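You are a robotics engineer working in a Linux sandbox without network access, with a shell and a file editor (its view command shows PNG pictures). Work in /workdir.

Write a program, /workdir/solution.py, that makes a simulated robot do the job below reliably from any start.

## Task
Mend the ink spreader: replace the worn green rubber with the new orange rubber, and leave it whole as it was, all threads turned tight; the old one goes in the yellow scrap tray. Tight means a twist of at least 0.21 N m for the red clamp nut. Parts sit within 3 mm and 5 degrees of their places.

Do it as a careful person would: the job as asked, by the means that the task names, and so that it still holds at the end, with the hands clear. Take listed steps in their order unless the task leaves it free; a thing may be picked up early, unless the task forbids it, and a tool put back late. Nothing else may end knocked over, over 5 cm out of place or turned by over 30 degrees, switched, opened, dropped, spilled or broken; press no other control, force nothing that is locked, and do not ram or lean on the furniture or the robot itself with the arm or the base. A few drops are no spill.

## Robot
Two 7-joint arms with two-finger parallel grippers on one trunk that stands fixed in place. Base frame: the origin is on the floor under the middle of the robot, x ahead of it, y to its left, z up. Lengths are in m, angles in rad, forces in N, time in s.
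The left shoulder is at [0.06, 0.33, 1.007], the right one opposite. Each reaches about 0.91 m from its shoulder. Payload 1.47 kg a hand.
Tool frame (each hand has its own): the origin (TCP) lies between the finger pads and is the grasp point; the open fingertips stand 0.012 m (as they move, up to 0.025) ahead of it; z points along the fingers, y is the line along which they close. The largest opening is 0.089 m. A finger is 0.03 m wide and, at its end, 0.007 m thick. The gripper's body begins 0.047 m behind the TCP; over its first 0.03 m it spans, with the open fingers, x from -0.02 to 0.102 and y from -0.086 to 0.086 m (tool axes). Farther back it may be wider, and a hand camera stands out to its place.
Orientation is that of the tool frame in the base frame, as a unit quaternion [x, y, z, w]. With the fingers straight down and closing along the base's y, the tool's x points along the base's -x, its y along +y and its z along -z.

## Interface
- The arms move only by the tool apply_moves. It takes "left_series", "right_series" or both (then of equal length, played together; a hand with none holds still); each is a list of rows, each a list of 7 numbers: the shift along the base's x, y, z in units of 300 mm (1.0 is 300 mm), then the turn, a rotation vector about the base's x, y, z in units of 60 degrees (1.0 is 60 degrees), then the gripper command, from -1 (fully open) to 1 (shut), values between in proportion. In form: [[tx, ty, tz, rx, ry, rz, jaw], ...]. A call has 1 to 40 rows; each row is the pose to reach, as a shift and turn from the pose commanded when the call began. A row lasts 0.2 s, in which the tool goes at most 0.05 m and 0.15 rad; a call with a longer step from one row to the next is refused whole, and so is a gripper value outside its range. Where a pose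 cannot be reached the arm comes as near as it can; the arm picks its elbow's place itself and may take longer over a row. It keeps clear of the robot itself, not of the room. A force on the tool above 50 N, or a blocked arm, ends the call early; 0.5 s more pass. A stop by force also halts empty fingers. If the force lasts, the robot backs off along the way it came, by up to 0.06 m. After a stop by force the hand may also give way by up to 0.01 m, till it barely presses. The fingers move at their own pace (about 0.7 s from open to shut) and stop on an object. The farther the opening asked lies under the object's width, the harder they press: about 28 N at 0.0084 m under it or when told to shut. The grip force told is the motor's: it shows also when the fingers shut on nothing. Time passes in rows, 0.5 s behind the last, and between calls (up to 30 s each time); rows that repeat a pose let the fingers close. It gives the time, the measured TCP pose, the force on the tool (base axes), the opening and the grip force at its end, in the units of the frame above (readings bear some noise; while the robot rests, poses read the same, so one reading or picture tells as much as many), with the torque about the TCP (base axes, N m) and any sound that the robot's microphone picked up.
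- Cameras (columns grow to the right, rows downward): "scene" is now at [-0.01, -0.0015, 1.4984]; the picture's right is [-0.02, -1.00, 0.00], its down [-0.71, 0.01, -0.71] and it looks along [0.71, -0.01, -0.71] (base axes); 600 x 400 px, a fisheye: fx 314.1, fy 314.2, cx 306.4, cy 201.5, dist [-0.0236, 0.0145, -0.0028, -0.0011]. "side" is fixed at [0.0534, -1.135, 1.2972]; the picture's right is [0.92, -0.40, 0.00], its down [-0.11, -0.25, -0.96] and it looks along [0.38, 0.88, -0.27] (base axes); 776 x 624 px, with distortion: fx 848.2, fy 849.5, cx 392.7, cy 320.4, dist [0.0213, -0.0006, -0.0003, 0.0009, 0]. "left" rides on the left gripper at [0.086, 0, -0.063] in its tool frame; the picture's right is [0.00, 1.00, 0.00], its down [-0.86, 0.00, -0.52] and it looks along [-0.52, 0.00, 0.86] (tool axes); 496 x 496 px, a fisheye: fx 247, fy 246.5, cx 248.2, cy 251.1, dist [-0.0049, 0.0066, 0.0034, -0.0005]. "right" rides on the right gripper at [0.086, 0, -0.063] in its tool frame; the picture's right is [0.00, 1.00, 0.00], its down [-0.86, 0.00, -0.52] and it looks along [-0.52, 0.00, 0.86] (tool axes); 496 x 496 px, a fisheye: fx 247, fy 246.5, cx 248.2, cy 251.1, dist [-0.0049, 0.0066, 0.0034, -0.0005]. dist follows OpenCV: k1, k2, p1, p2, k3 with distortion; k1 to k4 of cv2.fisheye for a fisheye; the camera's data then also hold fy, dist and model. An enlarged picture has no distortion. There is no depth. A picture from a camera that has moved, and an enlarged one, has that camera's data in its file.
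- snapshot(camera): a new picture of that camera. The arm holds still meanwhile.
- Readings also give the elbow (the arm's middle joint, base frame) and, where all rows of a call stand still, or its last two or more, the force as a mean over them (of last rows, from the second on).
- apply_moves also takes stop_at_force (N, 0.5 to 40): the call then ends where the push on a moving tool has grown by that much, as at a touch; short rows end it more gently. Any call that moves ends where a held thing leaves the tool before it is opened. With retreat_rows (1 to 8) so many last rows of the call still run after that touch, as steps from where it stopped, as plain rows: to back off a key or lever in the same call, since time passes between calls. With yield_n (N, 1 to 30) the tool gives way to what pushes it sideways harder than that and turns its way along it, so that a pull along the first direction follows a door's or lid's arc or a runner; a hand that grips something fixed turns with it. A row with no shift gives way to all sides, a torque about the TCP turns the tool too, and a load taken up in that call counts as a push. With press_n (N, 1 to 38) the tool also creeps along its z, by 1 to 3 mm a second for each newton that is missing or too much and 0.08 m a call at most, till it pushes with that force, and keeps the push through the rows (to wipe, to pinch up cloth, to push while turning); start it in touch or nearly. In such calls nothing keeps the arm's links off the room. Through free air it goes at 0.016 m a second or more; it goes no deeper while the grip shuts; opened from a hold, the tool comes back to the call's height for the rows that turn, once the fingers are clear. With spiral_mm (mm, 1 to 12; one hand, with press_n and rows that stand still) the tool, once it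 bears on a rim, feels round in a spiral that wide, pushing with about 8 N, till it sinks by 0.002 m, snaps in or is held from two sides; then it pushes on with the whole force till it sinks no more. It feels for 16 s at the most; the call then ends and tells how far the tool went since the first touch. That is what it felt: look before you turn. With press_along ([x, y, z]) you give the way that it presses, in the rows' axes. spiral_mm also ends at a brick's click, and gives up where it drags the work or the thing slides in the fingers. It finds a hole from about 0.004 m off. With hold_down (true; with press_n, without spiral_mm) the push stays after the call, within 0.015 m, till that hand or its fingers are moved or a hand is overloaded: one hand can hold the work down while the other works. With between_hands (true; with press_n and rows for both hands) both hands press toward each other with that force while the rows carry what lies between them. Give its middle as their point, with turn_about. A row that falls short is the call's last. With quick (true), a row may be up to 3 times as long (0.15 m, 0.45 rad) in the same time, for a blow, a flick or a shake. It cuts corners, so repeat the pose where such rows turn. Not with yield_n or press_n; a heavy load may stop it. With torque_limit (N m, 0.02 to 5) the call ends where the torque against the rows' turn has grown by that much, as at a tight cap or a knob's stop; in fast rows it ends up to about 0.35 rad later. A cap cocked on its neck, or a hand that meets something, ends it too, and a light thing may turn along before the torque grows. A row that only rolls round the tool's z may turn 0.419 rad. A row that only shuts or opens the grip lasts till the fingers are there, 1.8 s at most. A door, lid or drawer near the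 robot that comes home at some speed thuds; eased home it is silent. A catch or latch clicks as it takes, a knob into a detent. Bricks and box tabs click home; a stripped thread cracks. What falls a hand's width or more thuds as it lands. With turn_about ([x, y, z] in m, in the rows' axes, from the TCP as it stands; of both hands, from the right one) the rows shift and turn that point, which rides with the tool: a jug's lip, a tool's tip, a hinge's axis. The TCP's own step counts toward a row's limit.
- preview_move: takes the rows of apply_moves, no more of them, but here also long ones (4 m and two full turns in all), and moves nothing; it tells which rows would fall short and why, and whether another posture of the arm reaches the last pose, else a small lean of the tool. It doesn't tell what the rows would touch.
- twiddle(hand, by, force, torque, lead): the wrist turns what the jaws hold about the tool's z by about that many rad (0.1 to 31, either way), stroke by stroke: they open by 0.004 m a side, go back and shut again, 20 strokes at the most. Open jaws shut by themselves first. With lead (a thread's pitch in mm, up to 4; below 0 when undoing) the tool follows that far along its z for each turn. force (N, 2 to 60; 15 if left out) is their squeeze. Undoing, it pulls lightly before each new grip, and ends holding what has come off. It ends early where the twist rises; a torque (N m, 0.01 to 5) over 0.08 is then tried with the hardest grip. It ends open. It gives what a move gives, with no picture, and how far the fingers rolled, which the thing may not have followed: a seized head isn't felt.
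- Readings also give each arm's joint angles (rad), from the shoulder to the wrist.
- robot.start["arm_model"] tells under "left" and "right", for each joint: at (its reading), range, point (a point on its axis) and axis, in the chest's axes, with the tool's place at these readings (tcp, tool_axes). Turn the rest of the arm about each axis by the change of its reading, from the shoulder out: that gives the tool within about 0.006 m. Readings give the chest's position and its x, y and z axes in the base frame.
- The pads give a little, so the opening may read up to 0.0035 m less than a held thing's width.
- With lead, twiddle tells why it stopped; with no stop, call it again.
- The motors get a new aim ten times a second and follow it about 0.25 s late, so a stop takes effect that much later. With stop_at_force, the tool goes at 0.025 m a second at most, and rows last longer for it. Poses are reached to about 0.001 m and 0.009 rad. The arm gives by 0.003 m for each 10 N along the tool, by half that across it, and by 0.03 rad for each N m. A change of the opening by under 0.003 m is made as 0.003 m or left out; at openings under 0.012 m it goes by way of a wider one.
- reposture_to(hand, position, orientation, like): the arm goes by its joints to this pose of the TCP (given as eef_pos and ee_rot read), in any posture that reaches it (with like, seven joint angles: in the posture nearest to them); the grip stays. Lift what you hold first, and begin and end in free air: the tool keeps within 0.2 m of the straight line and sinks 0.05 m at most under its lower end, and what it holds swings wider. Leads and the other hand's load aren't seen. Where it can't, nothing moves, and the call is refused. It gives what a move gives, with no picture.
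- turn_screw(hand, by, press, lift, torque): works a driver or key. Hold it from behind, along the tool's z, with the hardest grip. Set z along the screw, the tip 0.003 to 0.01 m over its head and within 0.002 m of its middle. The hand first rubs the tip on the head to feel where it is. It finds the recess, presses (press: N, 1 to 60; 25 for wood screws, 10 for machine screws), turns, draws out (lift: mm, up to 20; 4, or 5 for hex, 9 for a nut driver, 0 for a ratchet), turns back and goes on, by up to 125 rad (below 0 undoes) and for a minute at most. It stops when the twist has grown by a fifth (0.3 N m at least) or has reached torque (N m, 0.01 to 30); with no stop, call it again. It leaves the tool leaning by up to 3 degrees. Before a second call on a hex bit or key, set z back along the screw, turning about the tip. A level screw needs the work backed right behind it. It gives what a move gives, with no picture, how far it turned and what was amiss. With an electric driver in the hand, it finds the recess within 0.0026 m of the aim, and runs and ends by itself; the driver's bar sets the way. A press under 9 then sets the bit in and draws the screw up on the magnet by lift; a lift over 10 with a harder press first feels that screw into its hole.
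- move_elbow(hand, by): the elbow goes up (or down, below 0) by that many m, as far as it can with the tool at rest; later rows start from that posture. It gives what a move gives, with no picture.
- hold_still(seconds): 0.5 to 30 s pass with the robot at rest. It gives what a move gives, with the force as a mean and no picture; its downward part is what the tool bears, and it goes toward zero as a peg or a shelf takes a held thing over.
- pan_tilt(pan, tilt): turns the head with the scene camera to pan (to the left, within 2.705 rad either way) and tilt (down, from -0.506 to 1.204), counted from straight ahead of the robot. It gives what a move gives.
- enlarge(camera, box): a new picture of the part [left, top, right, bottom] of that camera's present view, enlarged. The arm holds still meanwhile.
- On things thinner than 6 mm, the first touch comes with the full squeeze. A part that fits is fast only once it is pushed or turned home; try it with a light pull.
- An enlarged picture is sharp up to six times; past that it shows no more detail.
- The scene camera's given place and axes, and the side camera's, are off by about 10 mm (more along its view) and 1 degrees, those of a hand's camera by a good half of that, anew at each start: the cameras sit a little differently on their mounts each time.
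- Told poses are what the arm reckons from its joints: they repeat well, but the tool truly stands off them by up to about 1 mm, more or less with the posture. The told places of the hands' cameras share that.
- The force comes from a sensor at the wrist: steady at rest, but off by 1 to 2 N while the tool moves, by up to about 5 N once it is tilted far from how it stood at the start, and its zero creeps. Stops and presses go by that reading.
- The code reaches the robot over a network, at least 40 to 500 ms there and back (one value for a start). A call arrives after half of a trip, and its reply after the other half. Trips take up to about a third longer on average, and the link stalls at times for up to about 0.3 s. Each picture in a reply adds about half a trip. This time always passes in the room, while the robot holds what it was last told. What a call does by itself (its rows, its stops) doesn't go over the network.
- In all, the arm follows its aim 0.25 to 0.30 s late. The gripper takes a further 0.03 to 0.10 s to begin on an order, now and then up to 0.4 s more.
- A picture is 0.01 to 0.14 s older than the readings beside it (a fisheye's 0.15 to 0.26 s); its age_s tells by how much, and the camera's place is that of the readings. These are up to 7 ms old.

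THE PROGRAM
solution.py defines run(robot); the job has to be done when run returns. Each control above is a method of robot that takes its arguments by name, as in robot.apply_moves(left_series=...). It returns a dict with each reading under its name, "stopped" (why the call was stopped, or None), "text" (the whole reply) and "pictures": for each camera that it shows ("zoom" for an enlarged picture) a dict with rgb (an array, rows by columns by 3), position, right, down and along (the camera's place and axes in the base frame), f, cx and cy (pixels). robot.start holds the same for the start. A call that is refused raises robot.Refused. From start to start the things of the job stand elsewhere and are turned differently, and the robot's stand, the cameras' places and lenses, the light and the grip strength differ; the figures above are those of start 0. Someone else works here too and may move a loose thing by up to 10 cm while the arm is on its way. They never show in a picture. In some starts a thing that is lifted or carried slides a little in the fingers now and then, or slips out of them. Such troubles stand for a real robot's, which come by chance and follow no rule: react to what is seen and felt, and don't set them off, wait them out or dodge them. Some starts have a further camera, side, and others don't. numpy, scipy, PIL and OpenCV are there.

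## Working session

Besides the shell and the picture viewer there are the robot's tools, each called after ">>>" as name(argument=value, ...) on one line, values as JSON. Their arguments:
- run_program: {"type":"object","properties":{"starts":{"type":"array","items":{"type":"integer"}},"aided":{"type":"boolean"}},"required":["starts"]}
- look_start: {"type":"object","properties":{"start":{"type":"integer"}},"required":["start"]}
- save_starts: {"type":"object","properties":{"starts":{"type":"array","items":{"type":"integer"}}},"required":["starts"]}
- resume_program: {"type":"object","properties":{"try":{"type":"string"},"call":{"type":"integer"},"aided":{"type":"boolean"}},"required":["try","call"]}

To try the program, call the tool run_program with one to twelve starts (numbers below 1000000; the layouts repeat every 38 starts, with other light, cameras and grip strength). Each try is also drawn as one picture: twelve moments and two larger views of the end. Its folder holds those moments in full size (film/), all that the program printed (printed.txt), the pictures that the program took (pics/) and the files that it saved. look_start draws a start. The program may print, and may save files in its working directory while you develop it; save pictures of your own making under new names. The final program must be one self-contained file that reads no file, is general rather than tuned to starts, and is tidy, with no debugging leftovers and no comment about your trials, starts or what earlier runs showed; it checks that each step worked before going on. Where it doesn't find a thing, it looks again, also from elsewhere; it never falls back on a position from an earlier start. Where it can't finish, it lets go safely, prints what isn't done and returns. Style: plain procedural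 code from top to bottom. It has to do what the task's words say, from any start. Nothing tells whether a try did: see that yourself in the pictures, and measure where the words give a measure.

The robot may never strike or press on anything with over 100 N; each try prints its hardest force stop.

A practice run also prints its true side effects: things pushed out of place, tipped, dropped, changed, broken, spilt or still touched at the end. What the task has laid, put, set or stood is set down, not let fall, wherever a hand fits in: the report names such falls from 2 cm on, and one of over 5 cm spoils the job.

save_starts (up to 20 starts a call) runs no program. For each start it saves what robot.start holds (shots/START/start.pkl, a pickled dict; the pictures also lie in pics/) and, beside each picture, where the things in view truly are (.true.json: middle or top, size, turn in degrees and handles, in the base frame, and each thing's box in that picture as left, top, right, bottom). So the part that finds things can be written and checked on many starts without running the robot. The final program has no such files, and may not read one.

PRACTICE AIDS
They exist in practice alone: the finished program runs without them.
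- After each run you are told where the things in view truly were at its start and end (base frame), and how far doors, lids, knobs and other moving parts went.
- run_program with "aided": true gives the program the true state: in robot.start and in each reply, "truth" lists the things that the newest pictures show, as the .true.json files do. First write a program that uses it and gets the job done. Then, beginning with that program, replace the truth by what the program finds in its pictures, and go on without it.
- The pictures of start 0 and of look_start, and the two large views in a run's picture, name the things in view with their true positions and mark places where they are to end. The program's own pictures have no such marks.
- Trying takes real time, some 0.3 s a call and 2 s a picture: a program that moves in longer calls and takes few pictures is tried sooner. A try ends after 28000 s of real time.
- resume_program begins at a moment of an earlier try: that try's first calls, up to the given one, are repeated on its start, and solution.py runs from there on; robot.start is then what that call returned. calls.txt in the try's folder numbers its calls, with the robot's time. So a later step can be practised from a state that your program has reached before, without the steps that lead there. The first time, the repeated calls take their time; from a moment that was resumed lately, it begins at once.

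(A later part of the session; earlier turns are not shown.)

```bash
cd /workdir; cat runs/010_start5/log.txt | cut -c1-230 | awk 'NR<=130'
```

```text
1 apply travel<survey l t=2.1 p=[0.5398, 0.1801, 1.0998] yaw=8.4 pit=0.1 F=[0.1, -0.2, -0.4] T=[0.03, 0.01, 0.0] w=0.0888 g=0.1 q7=-2.717
2 snaps look<look<survey pic0
      truth: holder [0.554, -0.065, 0.868] -103/0; new [0.552, 0.229, 0.87] -90/0; bar [0.519, -0.057, 0.871] -103/0; nut [0.536, 0.013, 0.881] -103/0; nut [0.502, -0.127, 0.881] -103/0; old [0.51, -0.055, 0.862] -103/0; board [0.
3 apply travel<survey l t=4.8 p=[0.5998, 0.0999, 1.0698] yaw=28.4 pit=-0.1 F=[-0.3, 0.1, 0.0] T=[-0.01, -0.06, 0.0] w=0.0888 g=0.1 q7=-2.314
4 snaps look<look<survey pic1
5 apply travel<stand_by l t=8.3 p=[0.4396, 0.3401, 1.0296] yaw=89.7 pit=0.1 F=[-0.1, 0.3, 0.0] T=[-0.05, -0.02, 0.0] w=0.0888 g=0.1 q7=-1.443
6 apply travel<survey r t=10.5 p=[0.5405, -0.18, 1.0991] yaw=-8.5 pit=0.1 F=[-0.1, -0.1, -0.1] T=[0.01, 0.0, -0.01] w=0.0888 g=0.1 q7=-2.775
7 snaps look<look<survey pic2
8 apply travel<survey r t=12.8 p=[0.5404, -0.18, 1.0992] yaw=-8.5 pit=0.1 F=[-0.1, 0.0, 0.0] T=[0.0, -0.01, -0.01] w=0.0888 g=0.1 q7=-2.773
9 snaps look<look<survey pic3
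10 apply travel<calibrate r t=15.2 p=[0.5024, -0.1032, 1.0001] yaw=-57.4 pit=0.3 F=[0.0, 0.0, 0.1] T=[0.0, 0.01, 0.0] w=0.0888 g=0.0 q7=-1.728
11 snaps look<look<calibrate pic4
12 apply travel<calibrate r t=18.3 p=[0.5025, -0.1036, 1.0005] yaw=-171.7 pit=0.4 F=[-0.1, -0.1, 0.0] T=[0.01, -0.01, 0.0] w=0.0888 g=0.1 q7=0.234
13 snaps look<look<calibrate pic5
14 apply travel<calibrate r t=21.4 p=[0.5022, -0.1032, 1.0003] yaw=79.4 pit=-0.1 F=[-0.1, 0.1, -0.1] T=[-0.01, -0.01, 0.0] w=0.0888 g=0.1 q7=2.005
15 snaps look<look<calibrate pic6
16 apply travel<calibrate r t=23.6 p=[0.5019, -0.1039, 0.9348] yaw=90.8 pit=0.2 F=[0.0, 0.1, -0.1] T=[-0.01, 0.0, 0.0] w=0.0888 g=0.1 q7=1.773
17 snaps look<look<calibrate pic7
18 apply travel<calibrate r t=26.4 p=[0.5024, -0.1035, 0.935] yaw=-172.0 pit=0.2 F=[0.0, -0.1, -0.2] T=[0.02, 0.0, 0.0] w=0.0888 g=0.0 q7=0.199
19 snaps look<look<calibrate pic8
20 apply travel<calibrate r t=29.3 p=[0.5021, -0.103, 0.9349] yaw=-74.6 pit=0.0 F=[0.1, 0.0, -0.1] T=[0.0, 0.01, 0.0] w=0.0888 g=0.1 q7=-1.464
21 snaps look<look<calibrate pic9
## calib 12 [  -3.735     1.7512    4.3972   -6.2808   -9.565    -7.3061   -0.5219
  519.5952  -57.2173 -242.4634] 0.4390 0.1739
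22 apply travel<feel_height r t=31.9 p=[0.5126, -0.0881, 0.9152] yaw=-104.0 pit=-0.2 F=[0.0, 0.0, 0.0] T=[0.0, -0.01, 0.0] w=0.0 g=22.4 q7=-0.99
23 apply feel_height r t=34.2 p=[0.5119, -0.088, 0.8997] yaw=-104.0 pit=-0.2 F=[-0.3, -0.3, 0.6] T=[0.01, -0.01, 0.0] w=0.0 g=22.7 q7=-1.002 !! stopped in row 8 (right hand): the force on the tool changed by as much as was asked; 
24 apply feel_height r t=35.2 p=[0.5119, -0.0882, 0.9246] yaw=-104.0 pit=-0.2 F=[-0.1, 0.0, 0.2] T=[0.0, -0.01, 0.0] w=0.0 g=23.2 q7=-0.976
## rise -0.0001
25 apply travel<stand_by r t=36.3 p=[0.5116, -0.0883, 0.9456] yaw=-104.0 pit=-0.2 F=[0.0, -0.1, 0.3] T=[0.03, 0.0, 0.0] w=0.0 g=23.1 q7=-0.956
26 apply travel<stand_by r t=38.9 p=[0.4403, -0.3402, 1.0302] yaw=-90.0 pit=-0.1 F=[0.0, 0.0, 0.1] T=[0.0, 0.0, 0.0] w=0.0 g=22.9 q7=-1.241
27 apply travel<calibrate l t=41.7 p=[0.5261, -0.0072, 0.9996] yaw=57.1 pit=0.0 F=[-0.3, 0.1, 0.3] T=[-0.01, -0.05, 0.0] w=0.0888 g=0.1 q7=-1.559
28 snaps look<look<calibrate pic10
29 apply travel<calibrate l t=44.8 p=[0.5266, -0.0071, 0.9991] yaw=171.7 pit=0.0 F=[0.0, 0.5, -0.2] T=[-0.08, 0.01, -0.01] w=0.0888 g=0.0 q7=0.363
30 snaps look<look<calibrate pic11
31 apply travel<calibrate l t=47.8 p=[0.5265, -0.0075, 0.9992] yaw=-79.5 pit=0.0 F=[-0.2, 0.1, -0.1] T=[-0.02, -0.03, 0.0] w=0.0888 g=0.0 q7=2.185
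32 snaps look<look<calibrate pic12
33 apply travel<calibrate l t=49.9 p=[0.5262, -0.0077, 0.9345] yaw=-90.9 pit=0.1 F=[-0.6, -0.1, -0.5] T=[0.0, -0.09, 0.0] w=0.0888 g=0.1 q7=1.977
34 snaps look<look<calibrate pic13
35 apply travel<calibrate l t=52.8 p=[0.5266, -0.0074, 0.9345] yaw=171.7 pit=0.3 F=[-0.2, 0.1, -0.1] T=[-0.01, -0.03, 0.0] w=0.0888 g=0.1 q7=0.365
36 snaps look<look<calibrate pic14
37 apply travel<calibrate l t=55.6 p=[0.5261, -0.0078, 0.9349] yaw=74.2 pit=0.0 F=[0.0, 0.1, 0.1] T=[-0.02, 0.0, 0.0] w=0.0888 g=0.0 q7=-1.269
38 snaps look<look<calibrate pic15
## calib 11 [   1.7845    2.203    12.3738   -4.5362    6.5108    3.2189   -0.2954
  518.3659  -57.0068 -241.3877] 0.3651 0.1647
39 apply travel<feel_height l t=57.5 p=[0.526, -0.0265, 0.9144] yaw=75.8 pit=0.0 F=[0.2, 0.2, 0.1] T=[-0.03, 0.03, 0.0] w=0.0 g=22.8 q7=-1.216
40 apply feel_height l t=59.9 p=[0.526, -0.0262, 0.8993] yaw=75.8 pit=0.0 F=[-0.4, 0.3, 0.8] T=[-0.03, -0.04, 0.0] w=0.0 g=22.7 q7=-1.218 !! stopped in row 8 (left hand): the force on the tool changed by as much as was asked; the 
41 apply feel_height l t=61.1 p=[0.5264, -0.0257, 0.9243] yaw=75.8 pit=0.0 F=[-0.2, -0.1, 0.0] T=[0.0, -0.03, -0.01] w=0.0 g=23.1 q7=-1.213
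## rise -0.0005
42 apply travel<locate_nut l t=62.3 p=[0.5259, -0.0255, 0.9449] yaw=75.8 pit=0.0 F=[-0.3, -0.1, 0.0] T=[0.01, -0.04, 0.0] w=0.0 g=22.8 q7=-1.21
43 apply travel<locate_nut l t=64.1 p=[0.5494, 0.0711, 0.948] yaw=75.8 pit=0.1 F=[-0.5, 0.0, 0.1] T=[-0.01, -0.08, -0.01] w=0.0459 g=0.0 q7=-1.375
44 snaps look<look<locate_nut pic16
45 apply travel<locate_nut l t=66.1 p=[0.5352, 0.0127, 0.9477] yaw=75.8 pit=0.0 F=[-0.3, 0.0, 0.0] T=[0.0, -0.05, -0.01] w=0.0459 g=0.1 q7=-1.269
46 snaps look<look<locate_nut pic17
## nut [-0.0003  0.0001 -0.    ]
47 apply settle<grip_nut l t=68.0 p=[0.535, 0.0127, 0.9228] yaw=75.8 pit=0.0 F=[0.3, 0.3, -0.3] T=[-0.06, 0.04, 0.0] w=0.0459 g=0.1 q7=-1.271
48 apply settle<grip_nut l t=69.3 p=[0.535, 0.0127, 0.9228] yaw=75.8 pit=0.0 F=[0.2, 0.3, -0.1] T=[-0.05, 0.03, 0.0] w=0.0459 g=0.1 q7=-1.271
49 apply settle<grip_nut l t=70.5 p=[0.535, 0.0127, 0.9228] yaw=76.4 pit=0.0 F=[0.1, 0.3, -0.2] T=[-0.04, 0.01, 0.0] w=0.0459 g=0.0 q7=-1.262
50 apply settle<grip_nut l t=71.7 p=[0.5362, 0.0136, 0.9227] yaw=76.4 pit=0.0 F=[0.1, 0.3, 0.0] T=[-0.05, 0.02, 0.0] w=0.0459 g=0.0 q7=-1.264
51 apply grip_nut l t=73.5 p=[0.5359, 0.0131, 0.9023] yaw=76.4 pit=0.0 F=[-0.4, 0.3, 0.2] T=[-0.05, -0.07, 0.0] w=0.0459 g=0.1 q7=-1.265
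52 apply set_jaws<grip_nut l t=74.8 p=[0.536, 0.0131, 0.9026] yaw=76.4 pit=0.1 F=[0.3, -0.1, 0.1] T=[-0.01, 0.03, -0.01] w=0.0318 g=28.1 q7=-1.265
53 apply set_jaws<wind_up<undo_nut l t=76.0 p=[0.5358, 0.0132, 0.9025] yaw=76.4 pit=0.1 F=[-0.1, 0.1, 0.1] T=[-0.03, -0.02, -0.01] w=0.0422 g=0.0 q7=-1.265
54 apply roll<wind_up<undo_nut l t=77.6 p=[0.5359, 0.0134, 0.9023] yaw=-11.7 pit=-0.1 F=[-0.2, -0.2, 0.2] T=[0.03, -0.03, -0.01] w=0.0422 g=0.0 q7=-2.735
55 apply set_jaws<wind_up<undo_nut l t=78.8 p=[0.5359, 0.0131, 0.9023] yaw=-11.5 pit=-0.1 F=[-0.2, -1.0, 0.3] T=[0.03, -0.05, -0.03] w=0.0318 g=27.6 q7=-2.731
56 apply roll<undo_nut l t=82.5 p=[0.5359, 0.0133, 0.9037] yaw=-50.8 pit=-0.1 F=[0.0, 0.1, -0.1] T=[0.01, 0.0, -0.04] w=0.0318 g=27.8 q7=2.569
57 apply set_jaws<wind_up<undo_nut l t=83.7 p=[0.5359, 0.0133, 0.9036] yaw=-50.8 pit=-0.1 F=[-0.2, 0.2, 0.0] T=[-0.03, -0.03, -0.01] w=0.0422 g=0.1 q7=2.569
58 apply roll<wind_up<undo_nut l t=87.3 p=[0.5354, 0.0132, 0.9042] yaw=1.5 pit=-0.1 F=[-0.1, 0.2, -0.3] T=[-0.04, -0.03, -0.01] w=0.0422 g=0.1 q7=-2.517
59 apply set_jaws<wind_up<undo_nut l t=88.5 p=[0.5354, 0.0137, 0.9039] yaw=1.7 pit=-0.1 F=[-0.1, 0.1, 0.1] T=[-0.02, 0.0, 0.0] w=0.0314 g=27.7 q7=-2.515
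60 apply roll<undo_nut l t=92.2 p=[0.5357, 0.0134, 0.9051] yaw=-37.8 pit=-0.2 F=[-1.5, 0.2, 0.2] T=[-0.01, -0.07, -0.02] w=0.0314 g=27.9 q7=2.784
61 apply set_jaws<wind_up<undo_nut l t=93.4 p=[0.5358, 0.0134, 0.9051] yaw=-37.8 pit=-0.2 F=[0.3, -0.1, 0.1] T=[0.02, 0.02, -0.01] w=0.0425 g=0.1 q7=2.784
62 apply roll<wind_up<undo_nut l t=97.0 p=[0.5358, 0.0136, 0.9045] yaw=2.3 pit=-0.0 F=[-0.1, -0.3, 0.2] T=[0.04, -0.03, 0.0] w=0.0425 g=0.1 q7=-2.496
63 apply set_jaws<wind_up<undo_nut l t=98.3 p=[0.5358, 0.0134, 0.905] yaw=2.6 pit=-0.0 F=[-0.1, -0.4, 0.1] T=[0.04, 0.0, -0.02] w=0.0314 g=27.7 q7=-2.492
64 apply roll<undo_nut l t=102.0 p=[0.5353, 0.0133, 0.9058] yaw=-36.6 pit=-0.0 F=[-0.1, 0.3, 0.2] T=[-0.06, 0.0, 0.0] w=0.0314 g=27.7 q7=2.803
65 apply set_jaws<wind_up<undo_nut l t=103.2 p=[0.5353, 0.0133, 0.9058] yaw=-36.7 pit=0.1 F=[-0.1, 0.4, -0.1] T=[-0.05, -0.03, -0.01] w=0.0414 g=0.1 q7=2.803
66 apply roll<wind_up<undo_nut l t=106.9 p=[0.5357, 0.0131, 0.9055] yaw=2.3 pit=0.1 F=[-0.3, 0.4, -0.1] T=[-0.05, -0.05, 0.0] w=0.0414 g=0.1 q7=-2.505
67 apply set_jaws<wind_up<undo_nut l t=108.2 p=[0.5358, 0.013, 0.9055] yaw=2.4 pit=0.1 F=[-0.3, -0.2, 0.3] T=[-0.05, -0.07, -0.02] w=0.0318 g=27.4 q7=-2.503
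68 apply roll<undo_nut l t=111.8 p=[0.5354, 0.0132, 0.9068] yaw=-36.9 pit=0.0 F=[-0.2, -0.5, 0.2] T=[0.01, -0.02, 0.01] w=0.0318 g=28.5 q7=2.8
69 apply set_jaws<wind_up<undo_nut l t=113.0 p=[0.5354, 0.0132, 0.9068] yaw=-37.0 pit=0.0 F=[-0.1, -0.5, 0.4] T=[0.06, -0.03, -0.02] w=0.0422 g=0.0 q7=2.8
70 apply roll<wind_up<undo_nut l t=116.7 p=[0.5353, 0.0131, 0.9072] yaw=2.1 pit=-0.1 F=[-0.1, -0.1, -0.2] T=[0.01, -0.02, 0.0] w=0.0422 g=0.0 q7=-2.51
71 apply set_jaws<wind_up<undo_nut l t=118.5 p=[0.5355, 0.0136, 0.9072] yaw=2.3 pit=-0.1 F=[-0.3, -0.6, 0.0] T=[0.0, -0.04, -0.01] w=0.0314 g=27.7 q7=-2.506
72 apply roll<undo_nut l t=122.1 p=[0.5354, 0.0138, 0.9084] yaw=-36.8 pit=0.0 F=[0.0, -0.6, 0.2] T=[0.03, 0.02, 0.0] w=0.0314 g=27.9 q7=2.803
73 apply set_jaws<wind_up<undo_nut l t=123.3 p=[0.5354, 0.0138, 0.9083] yaw=-36.7 pit=0.0 F=[0.1, -0.2, 0.1] T=[0.02, 0.0, -0.01] w=0.0414 g=0.1 q7=2.805
74 apply roll<wind_up<undo_nut l t=126.9 p=[0.5354, 0.0133, 0.908] yaw=1.7 pit=-0.1 F=[-0.1, 0.2, -0.1] T=[-0.03, -0.02, 0.0] w=0.0414 g=0.0 q7=-2.51
75 apply set_jaws<wind_up<undo_nut l t=128.7 p=[0.5356, 0.0138, 0.9082] yaw=1.9 pit=-0.1 F=[0.1, 0.2, 0.1] T=[-0.02, 0.01, -0.01] w=0.0311 g=27.7 q7=-2.506
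76 apply roll<undo_nut l t=132.4 p=[0.5358, 0.0132, 0.9095] yaw=-37.3 pit=0.0 F=[-0.8, 0.0, -0.1] T=[0.01, -0.03, 0.0] w=0.0311 g=27.8 q7=2.798
77 apply set_jaws<wind_up<undo_nut l t=133.6 p=[0.5358, 0.0132, 0.9096] yaw=-37.2 pit=0.0 F=[-0.2, -0.2, -0.3] T=[0.02, -0.05, 0.0] w=0.0422 g=0.0 q7=2.8
78 apply roll<wind_up<undo_nut l t=137.2 p=[0.5353, 0.0128, 0.9097] yaw=1.8 pit=0.0 F=[-0.3, -0.2, 0.2] T=[0.02, -0.05, 0.0] w=0.0422 g=0.1 q7=-2.515
79 apply set_jaws<wind_up<undo_nut l t=139.0 p=[0.5355, 0.0132, 0.9095] yaw=2.1 pit=0.1 F=[-0.1, 0.0, 0.1] T=[0.02, -0.06, -0.01] w=0.0303 g=27.7 q7=-2.512
80 apply roll<undo_nut l t=142.7 p=[0.5357, 0.0132, 0.9103] yaw=-37.1 pit=0.1 F=[-0.2, -0.1, -0.2] T=[0.0, -0.03, 0.0] w=0.0303 g=27.2 q7=2.803
81 hold_ rest_force<undo_nut<_run_module_as_main l t=144.0 p=[0.5357, 0.0132, 0.9104] yaw=-37.1 pit=0.1 F=[-0.1, -0.2, -0.1] T=[0.02, -0.02, -0.01] w=0.0303 g=28.1 q7=2.805
82 apply undo_nut l t=145.4 p=[0.5357, 0.013, 0.9151] yaw=-37.1 pit=0.1 F=[-0.3, -0.1, -0.1] T=[0.01, -0.05, -0.01] w=0.0303 g=27.7 q7=2.808
83 hold_ rest_force<undo_nut<_run_module_as_main l t=146.7 p=[0.5357, 0.013, 0.9146] yaw=-37.1 pit=0.1 F=[-0.2, -0.1, -0.2] T=[0.01, -0.04, -0.01] w=0.0303 g=27.8 q7=2.808
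## pull 0.1000
84 apply undo_nut l t=148.1 p=[0.5354, 0.0134, 0.9224] yaw=-37.1 pit=0.1 F=[-0.1, 0.0, -0.3] T=[0.0, -0.03, -0.01] w=0.0303 g=28.5 q7=2.813
85 apply roll<park_nut l t=151.2 p=[0.5357, 0.0125, 0.9227] yaw=75.9 pit=0.0 F=[0.0, 0.2, -0.2] T=[-0.04, -0.01, 0.0] w=0.0303 g=27.7 q7=-1.279
86 apply travel<park_nut l t=152.8 p=[0.5965, 0.0109, 0.9224] yaw=76.0 pit=0.0 F=[0.0, 0.2, -0.2] T=[-0.03, -0.01, -0.01] w=0.0303 g=27.2 q7=-1.337
87 apply park_nut l t=157.3 p=[0.5972, 0.0108, 0.8778] yaw=76.0 pit=0.0 F=[0.0, 0.1, 0.3] T=[-0.02, -0.01, -0.01] w=0.0303 g=28.2 q7=-1.339 !! stopped in row 17 (left hand): the force on the tool changed by as much as was asked; t
## parked -0.0000
88 apply set_jaws<release<park_nut l t=158.6 p=[0.5972, 0.0108, 0.8778] yaw=76.0 pit=0.0 F=[-0.1, 0.1, -0.1] T=[-0.02, -0.02, -0.01] w=0.0451 g=0.0 q7=-1.339
89 apply release<park_nut l t=159.8 p=[0.5969, 0.0112, 0.9228] yaw=76.0 pit=0.0 F=[-0.2, 0.3, -0.3] T=[-0.03, -0.04, -0.01] w=0.0451 g=0.0 q7=-1.332
90 apply travel<stand_by l t=161.0 p=[0.5971, 0.0107, 0.9454] yaw=76.0 pit=0.1 F=[0.4, -0.1, -0.2] T=[0.01, 0.05, -0.01] w=0.0451 g=0.1 q7=-1.328
91 apply travel<stand_by l t=164.0 p=[0.4394, 0.3397, 1.03] yaw=89.7 pit=0.2 F=[-0.1, 0.1, -0.1] T=[-0.02, -0.03, -0.01] w=0.0451 g=0.1 q7=-1.478
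92 apply travel<locate_nut r t=166.3 p=[0.4875, -0.1848, 0.9479] yaw=-103.6 pit=-0.2 F=[-0.1, -0.2, -0.2] T=[0.03, -0.01, 0.0] w=0.0455 g=0.1 q7=-0.969
93 snaps look<look<locate_nut pic18
      truth: holder [0.555, -0.065, 0.868] -103/0; nut [0.597, 0.011, 0.856] 95/0; nut [0.503, -0.127, 0.881] -103/0; old [0.511, -0.054, 0.862] -103/0
94 apply travel<locate_nut r t=168.3 p=[0.5009, -0.1261, 0.948] yaw=-103.8 pit=-0.1 F=[0.0, -0.3, 0.0] T=[0.04, 0.0, 0.0] w=0.0455 g=0.1 q7=-0.955
95 snaps look<look<locate_nut pic19
## nut [ 0.0025 -0.0001 -0.0009]
96 apply settle<grip_nut r t=170.2 p=[0.5036, -0.1267, 0.923] yaw=-103.8 pit=-0.1 F=[-0.1, -0.1, 0.1] T=[0.02, -0.01, 0.0] w=0.0455 g=0.0 q7=-0.986
97 apply settle<grip_nut r t=171.4 p=[0.5036, -0.1268, 0.923] yaw=-103.8 pit=-0.1 F=[0.0, -0.1, 0.1] T=[0.01, 0.0, 0.0] w=0.0455 g=0.0 q7=-0.986
98 apply settle<grip_nut r t=172.6 p=[0.5039, -0.1268, 0.9243] yaw=-103.8 pit=-0.1 F=[0.1, -0.1, 0.2] T=[0.02, 0.02, -0.01] w=0.0455 g=0.0 q7=-0.984
99 apply settle<grip_nut r t=173.9 p=[0.5038, -0.1268, 0.923] yaw=-103.8 pit=-0.1 F=[0.1, -0.1, 0.2] T=[0.02, 0.01, -0.01] w=0.0455 g=0.1 q7=-0.986
100 apply grip_nut r t=175.5 p=[0.5034, -0.1274, 0.9032] yaw=-103.8 pit=-0.2 F=[0.1, -0.1, 0.0] T=[0.02, 0.03, 0.0] w=0.0455 g=0.0 q7=-1.021
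101 apply set_jaws<grip_nut r t=176.7 p=[0.5033, -0.1273, 0.9033] yaw=-103.8 pit=-0.1 F=[-0.2, -0.4, 0.1] T=[0.01, 0.05, -0.02] w=0.0318 g=28.3 q7=-1.019
102 apply set_jaws<wind_up<undo_nut r t=177.9 p=[0.5043, -0.1276, 0.9033] yaw=-103.8 pit=-0.1 F=[0.0, -0.1, 0.0] T=[0.02, 0.0, 0.0] w=0.0422 g=0.1 q7=-1.023
103 apply roll<wind_up<undo_nut r t=180.8 p=[0.5039, -0.1281, 0.9035] yaw=37.0 pit=-0.3 F=[0.1, -0.2, -0.3] T=[0.02, 0.01, 0.0] w=0.0422 g=0.1 q7=2.498
104 apply set_jaws<wind_up<undo_nut r t=182.6 p=[0.5034, -0.1274, 0.9034] yaw=37.3 pit=-0.3 F=[-1.2, 1.2, 0.3] T=[0.05, 0.01, 0.0] w=0.0314 g=27.9 q7=2.496
105 apply roll<undo_nut r t=186.2 p=[0.5039, -0.128, 0.9047] yaw=-1.9 pit=0.0 F=[0.1, -0.1, 0.0] T=[0.02, 0.01, 0.01] w=0.0314 g=27.2 q7=-2.761
106 apply set_jaws<wind_up<undo_nut r t=187.4 p=[0.5042, -0.1271, 0.9046] yaw=-1.9 pit=0.0 F=[0.1, -0.1, 0.0] T=[0.02, 0.01, 0.0] w=0.0414 g=0.0 q7=-2.759
107 apply roll<wind_up<undo_nut r t=191.0 p=[0.5043, -0.1277, 0.9047] yaw=39.3 pit=-0.3 F=[0.1, -0.3, -0.1] T=[0.05, 0.02, 0.01] w=0.0414 g=0.0 q7=2.478
108 apply set_jaws<wind_up<undo_nut r t=192.8 p=[0.5042, -0.1275, 0.9047] yaw=39.5 pit=-0.3 F=[0.1, -0.6, 0.3] T=[0.0, -0.01, -0.02] w=0.0318 g=28.1 q7=2.475
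109 apply roll<undo_nut r t=196.4 p=[0.5037, -0.1274, 0.906] yaw=0.5 pit=-0.1 F=[-0.4, -0.4, 0.2] T=[-0.04, -0.02, 0.02] w=0.0318 g=28.0 q7=-2.786
110 apply set_jaws<wind_up<undo_nut r t=197.7 p=[0.5037, -0.1274, 0.906] yaw=0.5 pit=-0.1 F=[0.0, 0.0, -0.1] T=[0.01, -0.01, -0.01] w=0.0422 g=0.1 q7=-2.786
111 apply roll<wind_up<undo_nut r t=201.4 p=[0.5041, -0.1279, 0.9055] yaw=40.1 pit=-0.2 F=[0.1, -0.3, -0.2] T=[0.03, 0.02, 0.0] w=0.0422 g=0.0 q7=2.487
112 apply set_jaws<wind_up<undo_nut r t=203.2 p=[0.5041, -0.1275, 0.9057] yaw=40.3 pit=-0.1 F=[-0.1, 0.3, 0.1] T=[0.03, 0.03, -0.01] w=0.0318 g=27.8 q7=2.485
113 apply roll<undo_nut r t=206.8 p=[0.5041, -0.1274, 0.907] yaw=1.0 pit=-0.2 F=[0.6, -0.3, 0.0] T=[0.0, 0.0, 0.0] w=0.0318 g=27.5 q7=-2.8
114 apply set_jaws<wind_up<undo_nut r t=208.1 p=[0.504, -0.1274, 0.907] yaw=1.0 pit=-0.2 F=[0.0, -0.2, -0.2] T=[0.03, 0.0, 0.0] w=0.0422 g=0.0 q7=-2.8
115 apply roll<wind_up<undo_nut r t=211.7 p=[0.5036, -0.1271, 0.9072] yaw=40.2 pit=-0.4 F=[-0.1, 0.0, 0.3] T=[0.0, -0.02, -0.02] w=0.0422 g=0.1 q7=2.503
116 apply set_jaws<wind_up<undo_nut r t=213.2 p=[0.5038, -0.1274, 0.9071] yaw=40.3 pit=-0.3 F=[-0.1, -0.2, -0.1] T=[0.04, 0.01, -0.01] w=0.0314 g=27.8 q7=2.499
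117 apply roll<undo_nut r t=216.8 p=[0.5043, -0.1271, 0.9084] yaw=1.0 pit=-0.2 F=[-0.2, -0.4, 0.9] T=[-0.02, 0.02, -0.04] w=0.0314 g=27.5 q7=-2.793
118 apply set_jaws<wind_up<undo_nut r t=218.0 p=[0.5039, -0.1268, 0.9078] yaw=1.1 pit=-0.2 F=[0.0, 0.1, 0.0] T=[-0.01, 0.0, -0.01] w=0.0425 g=0.1 q7=-2.794
```

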